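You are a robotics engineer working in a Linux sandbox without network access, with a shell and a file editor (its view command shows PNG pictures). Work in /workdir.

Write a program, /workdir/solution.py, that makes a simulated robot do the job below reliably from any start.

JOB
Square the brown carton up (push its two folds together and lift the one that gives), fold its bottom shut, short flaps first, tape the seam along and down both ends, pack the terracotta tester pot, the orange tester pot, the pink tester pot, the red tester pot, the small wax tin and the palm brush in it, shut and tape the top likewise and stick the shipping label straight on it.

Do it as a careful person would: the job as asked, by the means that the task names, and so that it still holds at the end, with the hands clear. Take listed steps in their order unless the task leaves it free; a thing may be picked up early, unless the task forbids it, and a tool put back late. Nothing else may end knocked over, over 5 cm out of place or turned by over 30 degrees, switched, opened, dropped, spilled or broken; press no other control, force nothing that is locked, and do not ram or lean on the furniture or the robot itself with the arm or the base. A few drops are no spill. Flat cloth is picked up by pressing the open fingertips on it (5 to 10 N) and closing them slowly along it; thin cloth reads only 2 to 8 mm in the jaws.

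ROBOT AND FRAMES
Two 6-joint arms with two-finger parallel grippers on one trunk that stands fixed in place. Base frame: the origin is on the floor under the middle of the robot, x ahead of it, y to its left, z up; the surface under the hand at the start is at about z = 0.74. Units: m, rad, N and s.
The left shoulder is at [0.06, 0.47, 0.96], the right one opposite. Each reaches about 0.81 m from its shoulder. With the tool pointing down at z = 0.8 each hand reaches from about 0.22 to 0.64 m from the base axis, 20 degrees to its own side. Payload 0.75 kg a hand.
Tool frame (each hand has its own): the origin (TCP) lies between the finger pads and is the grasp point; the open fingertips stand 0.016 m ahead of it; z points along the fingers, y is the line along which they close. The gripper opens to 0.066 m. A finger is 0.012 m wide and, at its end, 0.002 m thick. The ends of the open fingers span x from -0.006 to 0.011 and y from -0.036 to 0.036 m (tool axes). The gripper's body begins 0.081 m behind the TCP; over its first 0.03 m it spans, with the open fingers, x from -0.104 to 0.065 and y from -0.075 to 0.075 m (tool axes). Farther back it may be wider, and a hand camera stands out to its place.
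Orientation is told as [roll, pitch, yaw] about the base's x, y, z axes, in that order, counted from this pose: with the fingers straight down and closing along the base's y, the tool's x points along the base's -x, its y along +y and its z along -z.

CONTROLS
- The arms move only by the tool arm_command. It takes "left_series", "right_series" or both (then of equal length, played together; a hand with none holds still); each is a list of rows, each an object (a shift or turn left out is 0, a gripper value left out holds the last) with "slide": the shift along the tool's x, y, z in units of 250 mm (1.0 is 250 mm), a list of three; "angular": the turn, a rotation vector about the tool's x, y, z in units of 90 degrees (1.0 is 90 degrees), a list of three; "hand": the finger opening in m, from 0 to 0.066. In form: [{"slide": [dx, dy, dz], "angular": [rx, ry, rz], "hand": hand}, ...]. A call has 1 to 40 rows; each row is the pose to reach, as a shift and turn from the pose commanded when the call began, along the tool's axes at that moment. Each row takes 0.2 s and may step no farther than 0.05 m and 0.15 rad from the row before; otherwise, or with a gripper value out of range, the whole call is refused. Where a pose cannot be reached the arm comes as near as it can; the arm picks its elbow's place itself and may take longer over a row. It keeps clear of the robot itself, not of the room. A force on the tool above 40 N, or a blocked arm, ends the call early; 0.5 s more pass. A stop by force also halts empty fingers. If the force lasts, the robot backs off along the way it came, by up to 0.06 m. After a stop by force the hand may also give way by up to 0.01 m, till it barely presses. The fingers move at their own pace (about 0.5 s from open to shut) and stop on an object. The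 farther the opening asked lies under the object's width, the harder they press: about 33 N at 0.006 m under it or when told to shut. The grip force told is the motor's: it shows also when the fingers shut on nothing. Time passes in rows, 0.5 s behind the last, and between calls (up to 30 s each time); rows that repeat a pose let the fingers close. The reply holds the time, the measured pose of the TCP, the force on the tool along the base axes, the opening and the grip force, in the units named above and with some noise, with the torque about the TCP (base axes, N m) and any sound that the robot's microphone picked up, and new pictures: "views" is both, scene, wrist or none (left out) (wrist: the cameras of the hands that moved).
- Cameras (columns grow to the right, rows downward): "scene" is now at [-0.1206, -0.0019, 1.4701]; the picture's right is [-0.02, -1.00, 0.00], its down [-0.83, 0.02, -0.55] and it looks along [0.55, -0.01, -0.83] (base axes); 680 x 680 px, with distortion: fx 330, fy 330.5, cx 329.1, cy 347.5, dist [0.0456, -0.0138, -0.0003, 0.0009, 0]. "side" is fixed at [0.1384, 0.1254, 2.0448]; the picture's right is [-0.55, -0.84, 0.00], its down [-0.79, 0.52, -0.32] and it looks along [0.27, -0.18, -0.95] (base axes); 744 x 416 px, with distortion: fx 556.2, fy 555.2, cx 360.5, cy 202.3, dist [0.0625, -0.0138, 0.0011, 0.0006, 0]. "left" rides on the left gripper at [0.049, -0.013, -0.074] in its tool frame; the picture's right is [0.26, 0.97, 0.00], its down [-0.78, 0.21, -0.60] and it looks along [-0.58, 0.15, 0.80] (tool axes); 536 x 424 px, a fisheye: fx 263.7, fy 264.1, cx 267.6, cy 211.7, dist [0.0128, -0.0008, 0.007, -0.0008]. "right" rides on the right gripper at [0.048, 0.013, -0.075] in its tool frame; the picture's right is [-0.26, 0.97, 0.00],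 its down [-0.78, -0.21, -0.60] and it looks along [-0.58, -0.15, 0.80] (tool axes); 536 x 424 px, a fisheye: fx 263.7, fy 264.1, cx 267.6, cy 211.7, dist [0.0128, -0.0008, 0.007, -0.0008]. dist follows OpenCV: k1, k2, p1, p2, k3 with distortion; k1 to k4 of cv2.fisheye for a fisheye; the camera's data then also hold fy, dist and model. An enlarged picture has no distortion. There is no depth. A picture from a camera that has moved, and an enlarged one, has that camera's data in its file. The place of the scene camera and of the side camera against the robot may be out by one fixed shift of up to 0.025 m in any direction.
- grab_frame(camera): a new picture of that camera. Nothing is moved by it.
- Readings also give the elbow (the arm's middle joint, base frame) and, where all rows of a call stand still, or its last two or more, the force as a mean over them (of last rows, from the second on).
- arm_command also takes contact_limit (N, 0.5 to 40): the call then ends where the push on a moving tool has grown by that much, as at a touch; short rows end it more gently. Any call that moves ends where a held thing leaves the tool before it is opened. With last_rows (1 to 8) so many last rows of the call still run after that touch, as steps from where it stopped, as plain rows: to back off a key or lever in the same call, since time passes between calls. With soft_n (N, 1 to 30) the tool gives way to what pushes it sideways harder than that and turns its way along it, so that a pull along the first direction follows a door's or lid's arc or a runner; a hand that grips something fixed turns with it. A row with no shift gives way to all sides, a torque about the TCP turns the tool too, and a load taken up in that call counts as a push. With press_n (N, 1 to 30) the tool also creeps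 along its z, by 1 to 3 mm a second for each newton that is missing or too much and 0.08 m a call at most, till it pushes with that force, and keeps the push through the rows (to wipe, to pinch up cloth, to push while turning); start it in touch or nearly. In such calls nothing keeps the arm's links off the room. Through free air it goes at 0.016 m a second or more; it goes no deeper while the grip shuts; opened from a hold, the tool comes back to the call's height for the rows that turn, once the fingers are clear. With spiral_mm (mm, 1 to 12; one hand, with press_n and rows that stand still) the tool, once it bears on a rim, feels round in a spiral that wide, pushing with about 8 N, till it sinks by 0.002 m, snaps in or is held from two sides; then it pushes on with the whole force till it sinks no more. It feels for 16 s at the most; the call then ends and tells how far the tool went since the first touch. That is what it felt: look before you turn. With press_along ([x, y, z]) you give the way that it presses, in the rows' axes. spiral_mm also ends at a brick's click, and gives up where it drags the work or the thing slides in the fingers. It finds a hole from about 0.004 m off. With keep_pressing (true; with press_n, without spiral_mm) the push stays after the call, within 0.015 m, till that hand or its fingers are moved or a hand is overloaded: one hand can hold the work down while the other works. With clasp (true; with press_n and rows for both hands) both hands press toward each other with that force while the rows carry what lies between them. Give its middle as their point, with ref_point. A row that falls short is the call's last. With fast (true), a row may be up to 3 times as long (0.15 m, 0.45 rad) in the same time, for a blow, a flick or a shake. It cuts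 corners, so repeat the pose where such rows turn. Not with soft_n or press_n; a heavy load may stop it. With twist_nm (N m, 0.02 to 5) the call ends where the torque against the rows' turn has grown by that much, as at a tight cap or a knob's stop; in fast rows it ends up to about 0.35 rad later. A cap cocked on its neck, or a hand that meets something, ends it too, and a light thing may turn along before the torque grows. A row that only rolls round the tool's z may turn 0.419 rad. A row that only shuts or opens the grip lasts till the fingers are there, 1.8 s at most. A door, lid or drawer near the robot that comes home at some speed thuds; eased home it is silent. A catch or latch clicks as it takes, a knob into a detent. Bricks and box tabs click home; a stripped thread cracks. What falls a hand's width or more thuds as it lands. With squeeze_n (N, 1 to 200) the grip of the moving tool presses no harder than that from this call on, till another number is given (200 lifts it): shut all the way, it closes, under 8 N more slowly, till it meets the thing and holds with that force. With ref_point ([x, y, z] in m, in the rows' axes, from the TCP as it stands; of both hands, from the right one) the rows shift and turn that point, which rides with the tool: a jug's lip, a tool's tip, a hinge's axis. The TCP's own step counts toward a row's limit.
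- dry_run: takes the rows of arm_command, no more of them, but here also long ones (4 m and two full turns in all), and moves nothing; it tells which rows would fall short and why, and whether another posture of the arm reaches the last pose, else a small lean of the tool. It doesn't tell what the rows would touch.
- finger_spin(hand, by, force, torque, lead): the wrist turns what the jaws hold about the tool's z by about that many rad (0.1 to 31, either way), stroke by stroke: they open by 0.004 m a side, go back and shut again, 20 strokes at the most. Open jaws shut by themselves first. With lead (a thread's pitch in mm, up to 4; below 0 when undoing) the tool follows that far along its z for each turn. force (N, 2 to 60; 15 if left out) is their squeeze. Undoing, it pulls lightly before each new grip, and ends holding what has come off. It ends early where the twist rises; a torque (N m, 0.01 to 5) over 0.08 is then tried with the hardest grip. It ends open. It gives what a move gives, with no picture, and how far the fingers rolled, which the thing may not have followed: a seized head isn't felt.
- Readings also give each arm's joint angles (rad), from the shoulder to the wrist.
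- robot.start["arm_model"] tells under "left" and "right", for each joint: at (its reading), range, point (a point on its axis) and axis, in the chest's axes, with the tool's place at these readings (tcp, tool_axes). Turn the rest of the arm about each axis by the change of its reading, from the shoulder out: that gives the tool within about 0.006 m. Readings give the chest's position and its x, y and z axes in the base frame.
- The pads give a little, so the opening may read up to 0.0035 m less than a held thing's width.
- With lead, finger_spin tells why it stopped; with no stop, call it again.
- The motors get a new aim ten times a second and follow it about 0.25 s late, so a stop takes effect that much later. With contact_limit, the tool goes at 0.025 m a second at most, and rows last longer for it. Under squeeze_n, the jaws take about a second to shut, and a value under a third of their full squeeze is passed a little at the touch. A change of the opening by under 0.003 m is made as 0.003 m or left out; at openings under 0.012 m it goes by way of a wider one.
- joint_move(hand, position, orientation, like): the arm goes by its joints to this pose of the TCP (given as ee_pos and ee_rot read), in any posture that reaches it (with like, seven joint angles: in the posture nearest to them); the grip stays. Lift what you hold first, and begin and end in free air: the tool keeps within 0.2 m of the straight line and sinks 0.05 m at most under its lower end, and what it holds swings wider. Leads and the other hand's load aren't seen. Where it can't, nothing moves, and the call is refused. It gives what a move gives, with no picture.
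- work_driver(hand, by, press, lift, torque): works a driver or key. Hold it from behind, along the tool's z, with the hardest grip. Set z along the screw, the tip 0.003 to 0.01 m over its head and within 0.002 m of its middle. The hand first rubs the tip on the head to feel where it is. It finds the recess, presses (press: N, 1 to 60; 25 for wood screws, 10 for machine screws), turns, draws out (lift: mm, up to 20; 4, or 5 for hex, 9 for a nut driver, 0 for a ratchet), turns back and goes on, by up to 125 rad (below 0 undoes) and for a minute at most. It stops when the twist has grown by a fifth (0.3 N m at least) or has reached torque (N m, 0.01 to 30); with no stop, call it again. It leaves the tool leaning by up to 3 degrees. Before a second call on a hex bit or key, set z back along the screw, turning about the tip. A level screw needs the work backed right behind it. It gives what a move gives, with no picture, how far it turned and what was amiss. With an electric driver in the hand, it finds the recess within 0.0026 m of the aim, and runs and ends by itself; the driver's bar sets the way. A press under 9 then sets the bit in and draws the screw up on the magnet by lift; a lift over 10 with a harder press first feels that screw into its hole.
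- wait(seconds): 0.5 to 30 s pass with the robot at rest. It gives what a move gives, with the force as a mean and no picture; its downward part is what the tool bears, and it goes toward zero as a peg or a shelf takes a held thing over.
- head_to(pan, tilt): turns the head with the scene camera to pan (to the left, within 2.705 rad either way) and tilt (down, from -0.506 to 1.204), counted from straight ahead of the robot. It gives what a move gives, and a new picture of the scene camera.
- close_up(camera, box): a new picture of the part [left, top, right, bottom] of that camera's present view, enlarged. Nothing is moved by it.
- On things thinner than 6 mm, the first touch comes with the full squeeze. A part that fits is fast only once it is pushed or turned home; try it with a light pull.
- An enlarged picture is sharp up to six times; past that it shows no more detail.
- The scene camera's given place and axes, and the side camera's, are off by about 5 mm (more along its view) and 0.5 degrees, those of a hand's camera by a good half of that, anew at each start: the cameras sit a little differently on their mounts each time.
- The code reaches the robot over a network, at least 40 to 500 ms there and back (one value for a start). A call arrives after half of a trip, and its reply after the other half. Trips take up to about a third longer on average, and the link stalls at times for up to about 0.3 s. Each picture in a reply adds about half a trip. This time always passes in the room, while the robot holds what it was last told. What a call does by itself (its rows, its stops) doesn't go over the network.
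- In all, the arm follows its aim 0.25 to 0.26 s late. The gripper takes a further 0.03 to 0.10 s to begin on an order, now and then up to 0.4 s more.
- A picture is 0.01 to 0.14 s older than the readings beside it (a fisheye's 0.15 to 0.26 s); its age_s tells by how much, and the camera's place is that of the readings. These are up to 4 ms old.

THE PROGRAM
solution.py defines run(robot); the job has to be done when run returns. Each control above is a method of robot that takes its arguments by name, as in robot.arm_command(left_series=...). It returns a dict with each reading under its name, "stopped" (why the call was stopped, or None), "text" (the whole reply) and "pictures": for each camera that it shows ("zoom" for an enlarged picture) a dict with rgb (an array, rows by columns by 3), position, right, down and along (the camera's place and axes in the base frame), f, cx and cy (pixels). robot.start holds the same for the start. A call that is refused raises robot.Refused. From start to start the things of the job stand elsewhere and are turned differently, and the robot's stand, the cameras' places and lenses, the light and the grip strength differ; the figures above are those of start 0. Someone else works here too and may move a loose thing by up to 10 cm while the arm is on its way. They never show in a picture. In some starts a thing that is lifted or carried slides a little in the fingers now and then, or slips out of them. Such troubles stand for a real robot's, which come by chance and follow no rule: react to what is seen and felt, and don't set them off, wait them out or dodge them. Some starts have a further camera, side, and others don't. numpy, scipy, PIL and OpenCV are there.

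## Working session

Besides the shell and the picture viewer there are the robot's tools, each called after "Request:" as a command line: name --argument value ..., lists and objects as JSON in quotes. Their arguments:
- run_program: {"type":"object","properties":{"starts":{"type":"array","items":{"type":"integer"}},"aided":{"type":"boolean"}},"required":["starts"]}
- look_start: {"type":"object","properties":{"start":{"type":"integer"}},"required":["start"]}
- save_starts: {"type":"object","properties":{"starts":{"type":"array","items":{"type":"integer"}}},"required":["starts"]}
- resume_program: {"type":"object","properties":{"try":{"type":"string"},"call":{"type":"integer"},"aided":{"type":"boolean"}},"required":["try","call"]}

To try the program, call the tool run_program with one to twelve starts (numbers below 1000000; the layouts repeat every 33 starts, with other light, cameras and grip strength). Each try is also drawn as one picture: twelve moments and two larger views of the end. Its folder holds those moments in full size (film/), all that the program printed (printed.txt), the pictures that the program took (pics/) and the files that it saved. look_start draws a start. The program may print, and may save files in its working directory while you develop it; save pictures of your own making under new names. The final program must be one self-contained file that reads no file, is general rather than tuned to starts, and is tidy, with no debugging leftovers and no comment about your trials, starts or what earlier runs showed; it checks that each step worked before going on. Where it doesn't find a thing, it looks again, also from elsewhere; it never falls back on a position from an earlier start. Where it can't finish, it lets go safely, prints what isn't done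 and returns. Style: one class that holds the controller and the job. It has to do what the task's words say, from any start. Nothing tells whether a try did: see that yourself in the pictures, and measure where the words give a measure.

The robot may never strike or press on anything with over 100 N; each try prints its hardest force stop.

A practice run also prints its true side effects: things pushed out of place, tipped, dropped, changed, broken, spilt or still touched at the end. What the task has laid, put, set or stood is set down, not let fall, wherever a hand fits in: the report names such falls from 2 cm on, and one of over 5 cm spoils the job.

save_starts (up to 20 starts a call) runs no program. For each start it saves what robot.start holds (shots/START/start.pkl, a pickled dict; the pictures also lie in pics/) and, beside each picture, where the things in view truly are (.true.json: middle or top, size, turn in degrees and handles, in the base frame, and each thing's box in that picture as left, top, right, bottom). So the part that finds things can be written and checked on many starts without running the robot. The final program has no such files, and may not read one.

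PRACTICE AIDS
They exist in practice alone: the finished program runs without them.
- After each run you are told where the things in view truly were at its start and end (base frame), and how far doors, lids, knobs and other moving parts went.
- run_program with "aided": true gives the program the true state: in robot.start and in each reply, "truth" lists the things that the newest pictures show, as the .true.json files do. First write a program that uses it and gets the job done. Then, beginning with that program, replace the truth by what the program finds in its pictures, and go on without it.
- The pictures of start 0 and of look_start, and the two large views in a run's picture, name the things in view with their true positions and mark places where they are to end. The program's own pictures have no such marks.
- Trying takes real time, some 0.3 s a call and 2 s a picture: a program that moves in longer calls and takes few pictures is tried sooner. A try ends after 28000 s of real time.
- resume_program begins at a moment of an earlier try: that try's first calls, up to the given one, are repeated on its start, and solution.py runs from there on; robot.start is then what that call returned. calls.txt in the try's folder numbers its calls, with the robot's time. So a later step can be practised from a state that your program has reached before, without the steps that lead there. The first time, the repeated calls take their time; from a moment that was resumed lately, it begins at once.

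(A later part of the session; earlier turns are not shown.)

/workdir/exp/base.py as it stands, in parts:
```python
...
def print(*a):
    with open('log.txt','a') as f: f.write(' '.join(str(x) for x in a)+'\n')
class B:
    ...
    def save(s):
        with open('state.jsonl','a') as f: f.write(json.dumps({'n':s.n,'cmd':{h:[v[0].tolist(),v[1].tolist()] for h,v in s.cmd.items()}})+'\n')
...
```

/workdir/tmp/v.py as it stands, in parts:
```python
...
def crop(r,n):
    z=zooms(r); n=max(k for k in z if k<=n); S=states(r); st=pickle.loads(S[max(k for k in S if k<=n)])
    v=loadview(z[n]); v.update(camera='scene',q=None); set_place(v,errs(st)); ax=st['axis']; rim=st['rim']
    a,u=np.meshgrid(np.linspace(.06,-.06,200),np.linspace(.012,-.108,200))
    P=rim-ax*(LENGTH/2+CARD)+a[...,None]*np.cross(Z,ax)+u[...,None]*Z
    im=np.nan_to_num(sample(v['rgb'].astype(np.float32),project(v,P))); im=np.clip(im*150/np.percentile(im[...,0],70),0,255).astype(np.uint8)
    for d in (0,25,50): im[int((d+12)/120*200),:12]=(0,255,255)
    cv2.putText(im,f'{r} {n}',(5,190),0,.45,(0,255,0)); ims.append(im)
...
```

View /workdir/tmp/s57b.png

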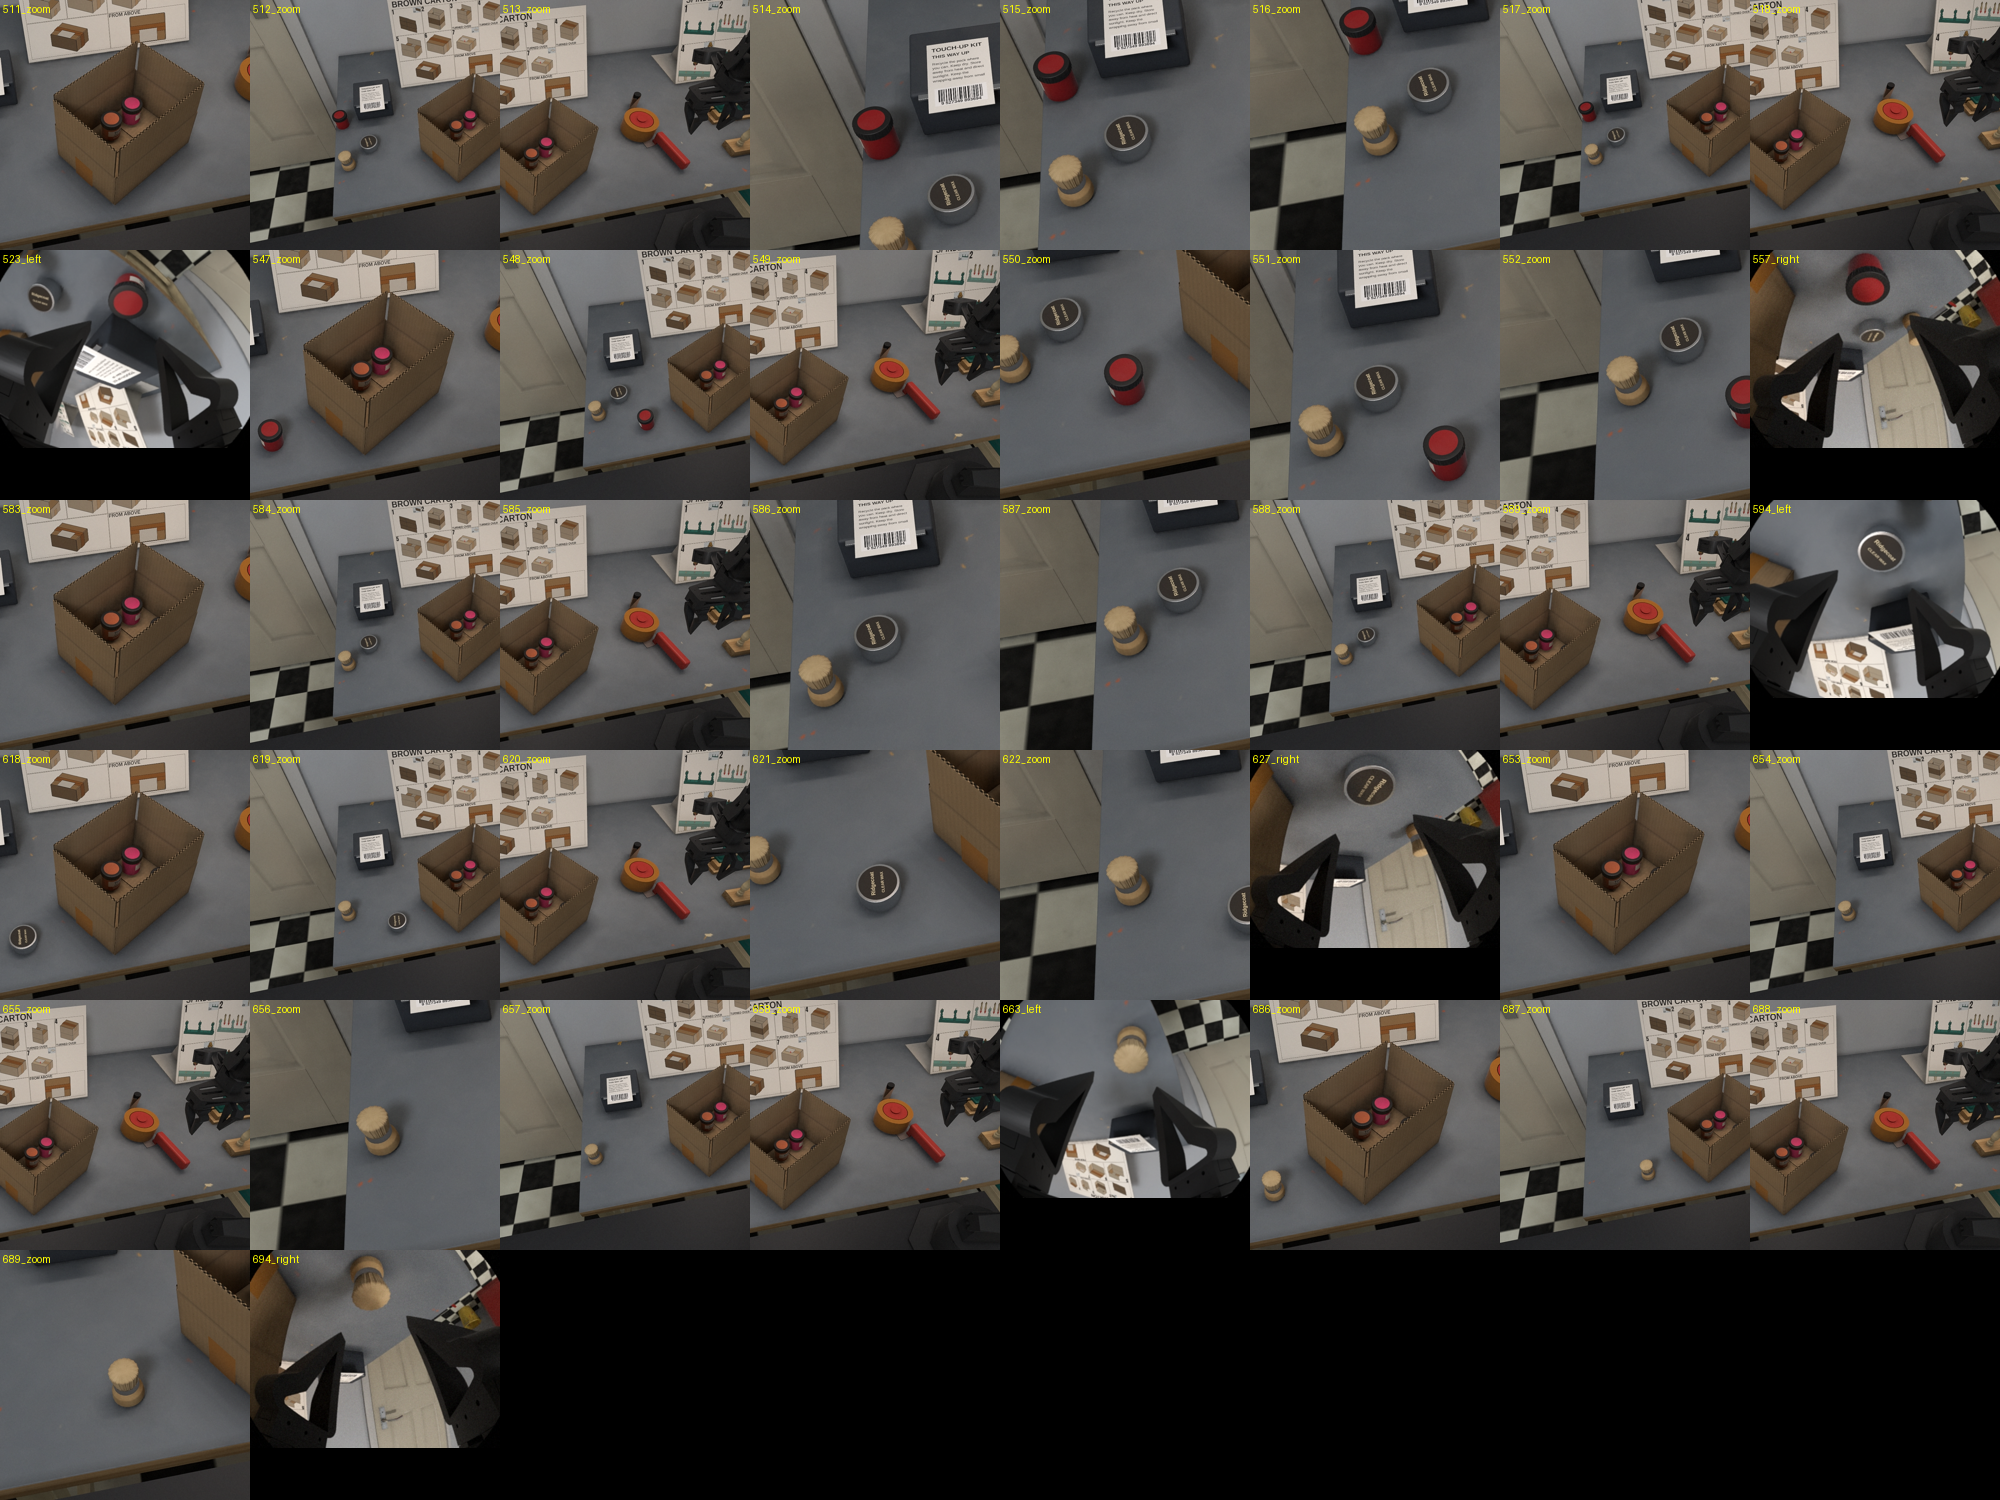

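View /workdir/tmp/far.png

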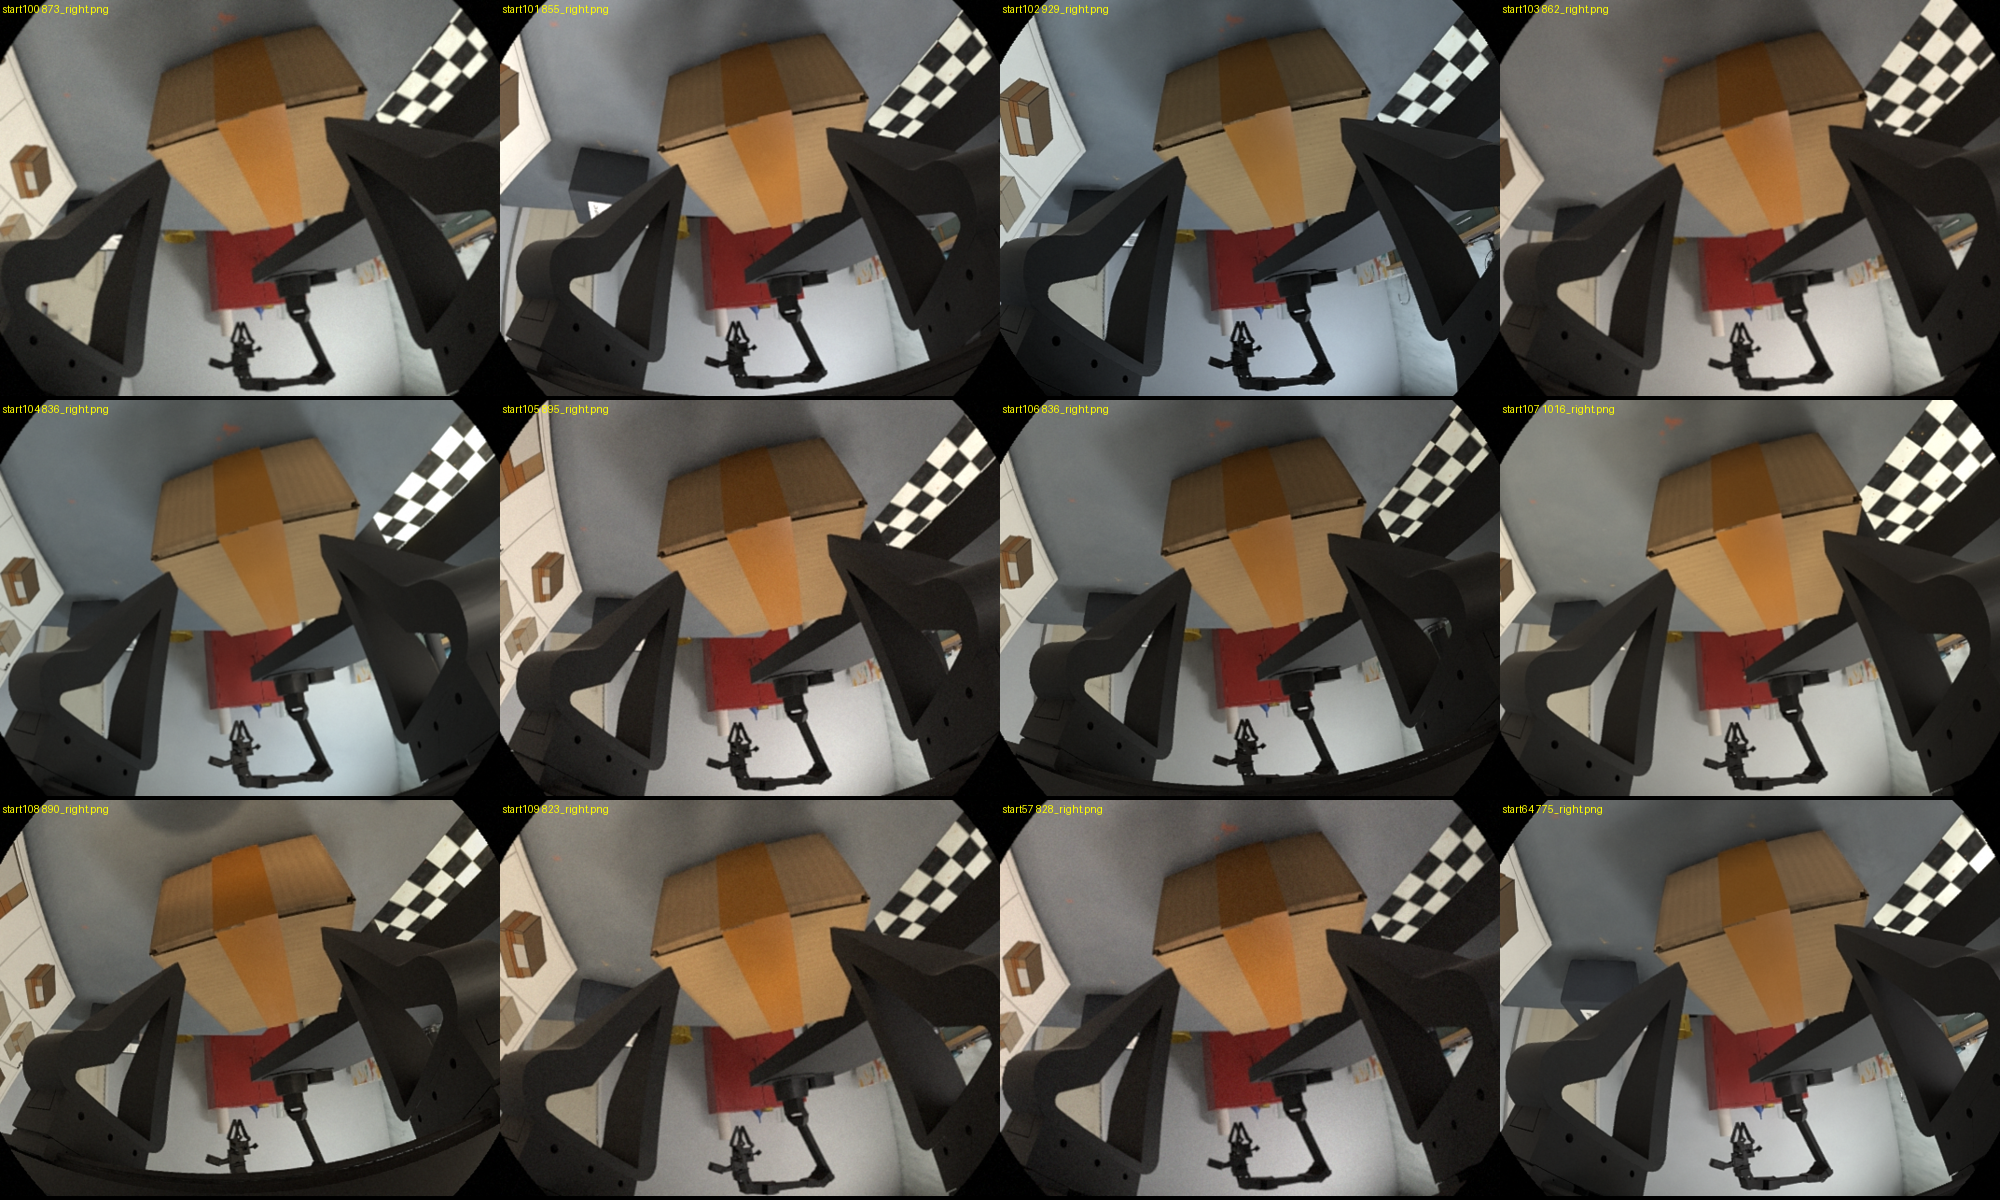

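View /workdir/runs/161_start57/film.png

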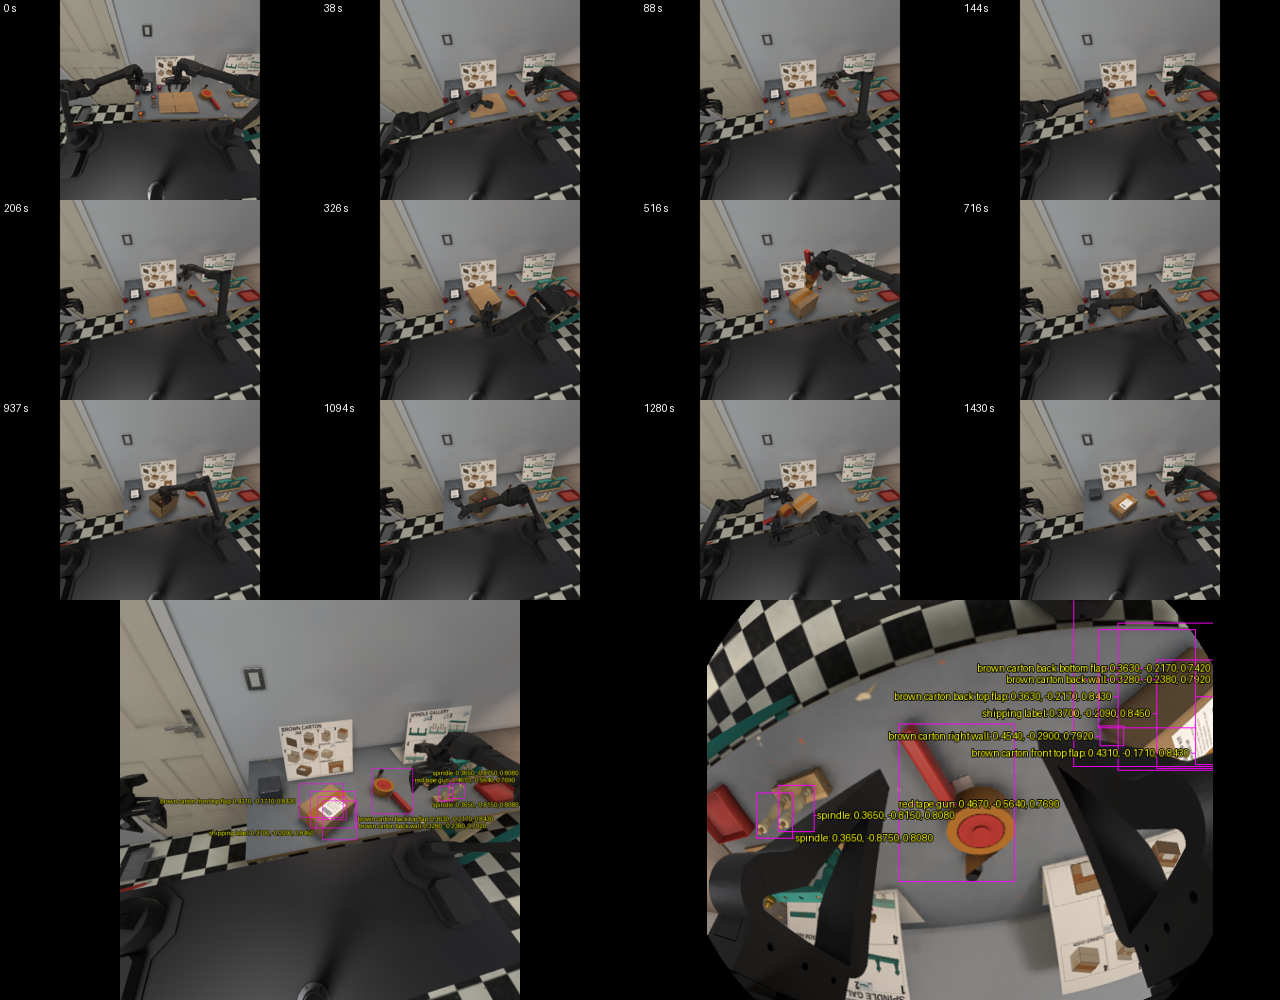

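```bash
cd /workdir && sed -n 555,586p runs/161_start57/calls.txt | cut -c1-260; python - <<'E'
from PIL import Image
a=Image.open('runs/161_start57/film/08_937s.png'); print(a.size)
w,h=a.size
a.crop((int(.3*w),int(.35*h),int(.7*w),int(.65*h))).resize((1200,900),Image.LANCZOS).save('tmp/f937.png')
E
grep -n "def pack\|def put_in\|def stow\|def place" solution.py
```

```text
555 973.2 s arm_command
556 974.3 s arm_command
557 975.4 s arm_command
558 976.4 s arm_command
559 977.5 s arm_command
560 978.3 s arm_command
561 979.7 s arm_command
562 981.4 s arm_command
563 986.2 s arm_command
564 987.0 s joint_move
565 987.9 s arm_command
566 988.7 s joint_move
567 989.5 s arm_command
568 990.4 s joint_move
569 990.5 s close_up
570 990.9 s close_up
571 991.1 s close_up
572 991.4 s close_up
573 991.6 s close_up
574 998.2 s arm_command
575 999.0 s joint_move
576 1000.7 s arm_command
577 1001.7 s arm_command
578 1001.8 s grab_frame
579 1003.0 s arm_command
580 1004.0 s arm_command
581 1005.2 s arm_command
582 1007.0 s arm_command
583 1008.1 s arm_command
584 1010.3 s arm_command
585 1014.6 s arm_command
586 1015.4 s joint_move
(640, 400)
526:def placed(parts, p, R):
1803:    def pack(self, name):
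2006:    def pack_things(self):
```

View /workdir/tmp/f937.png

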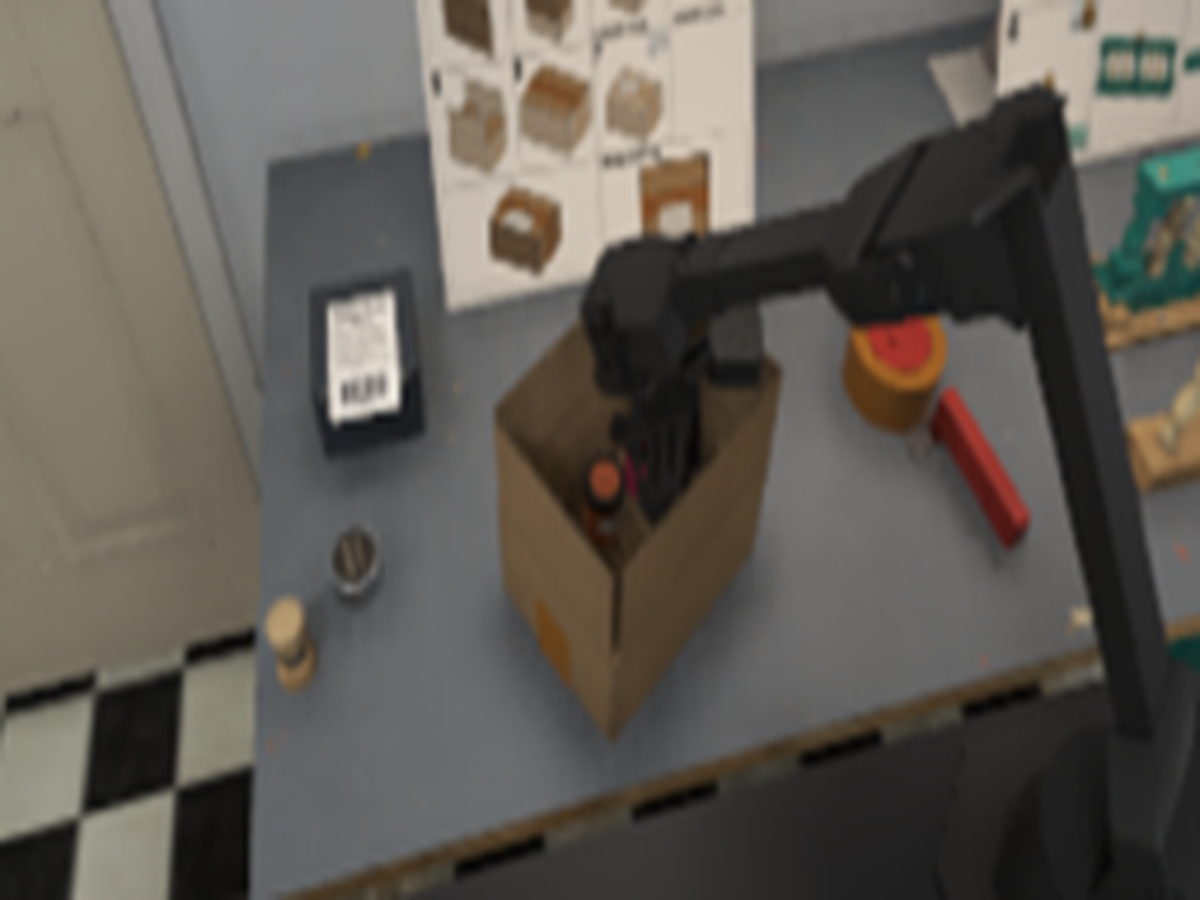

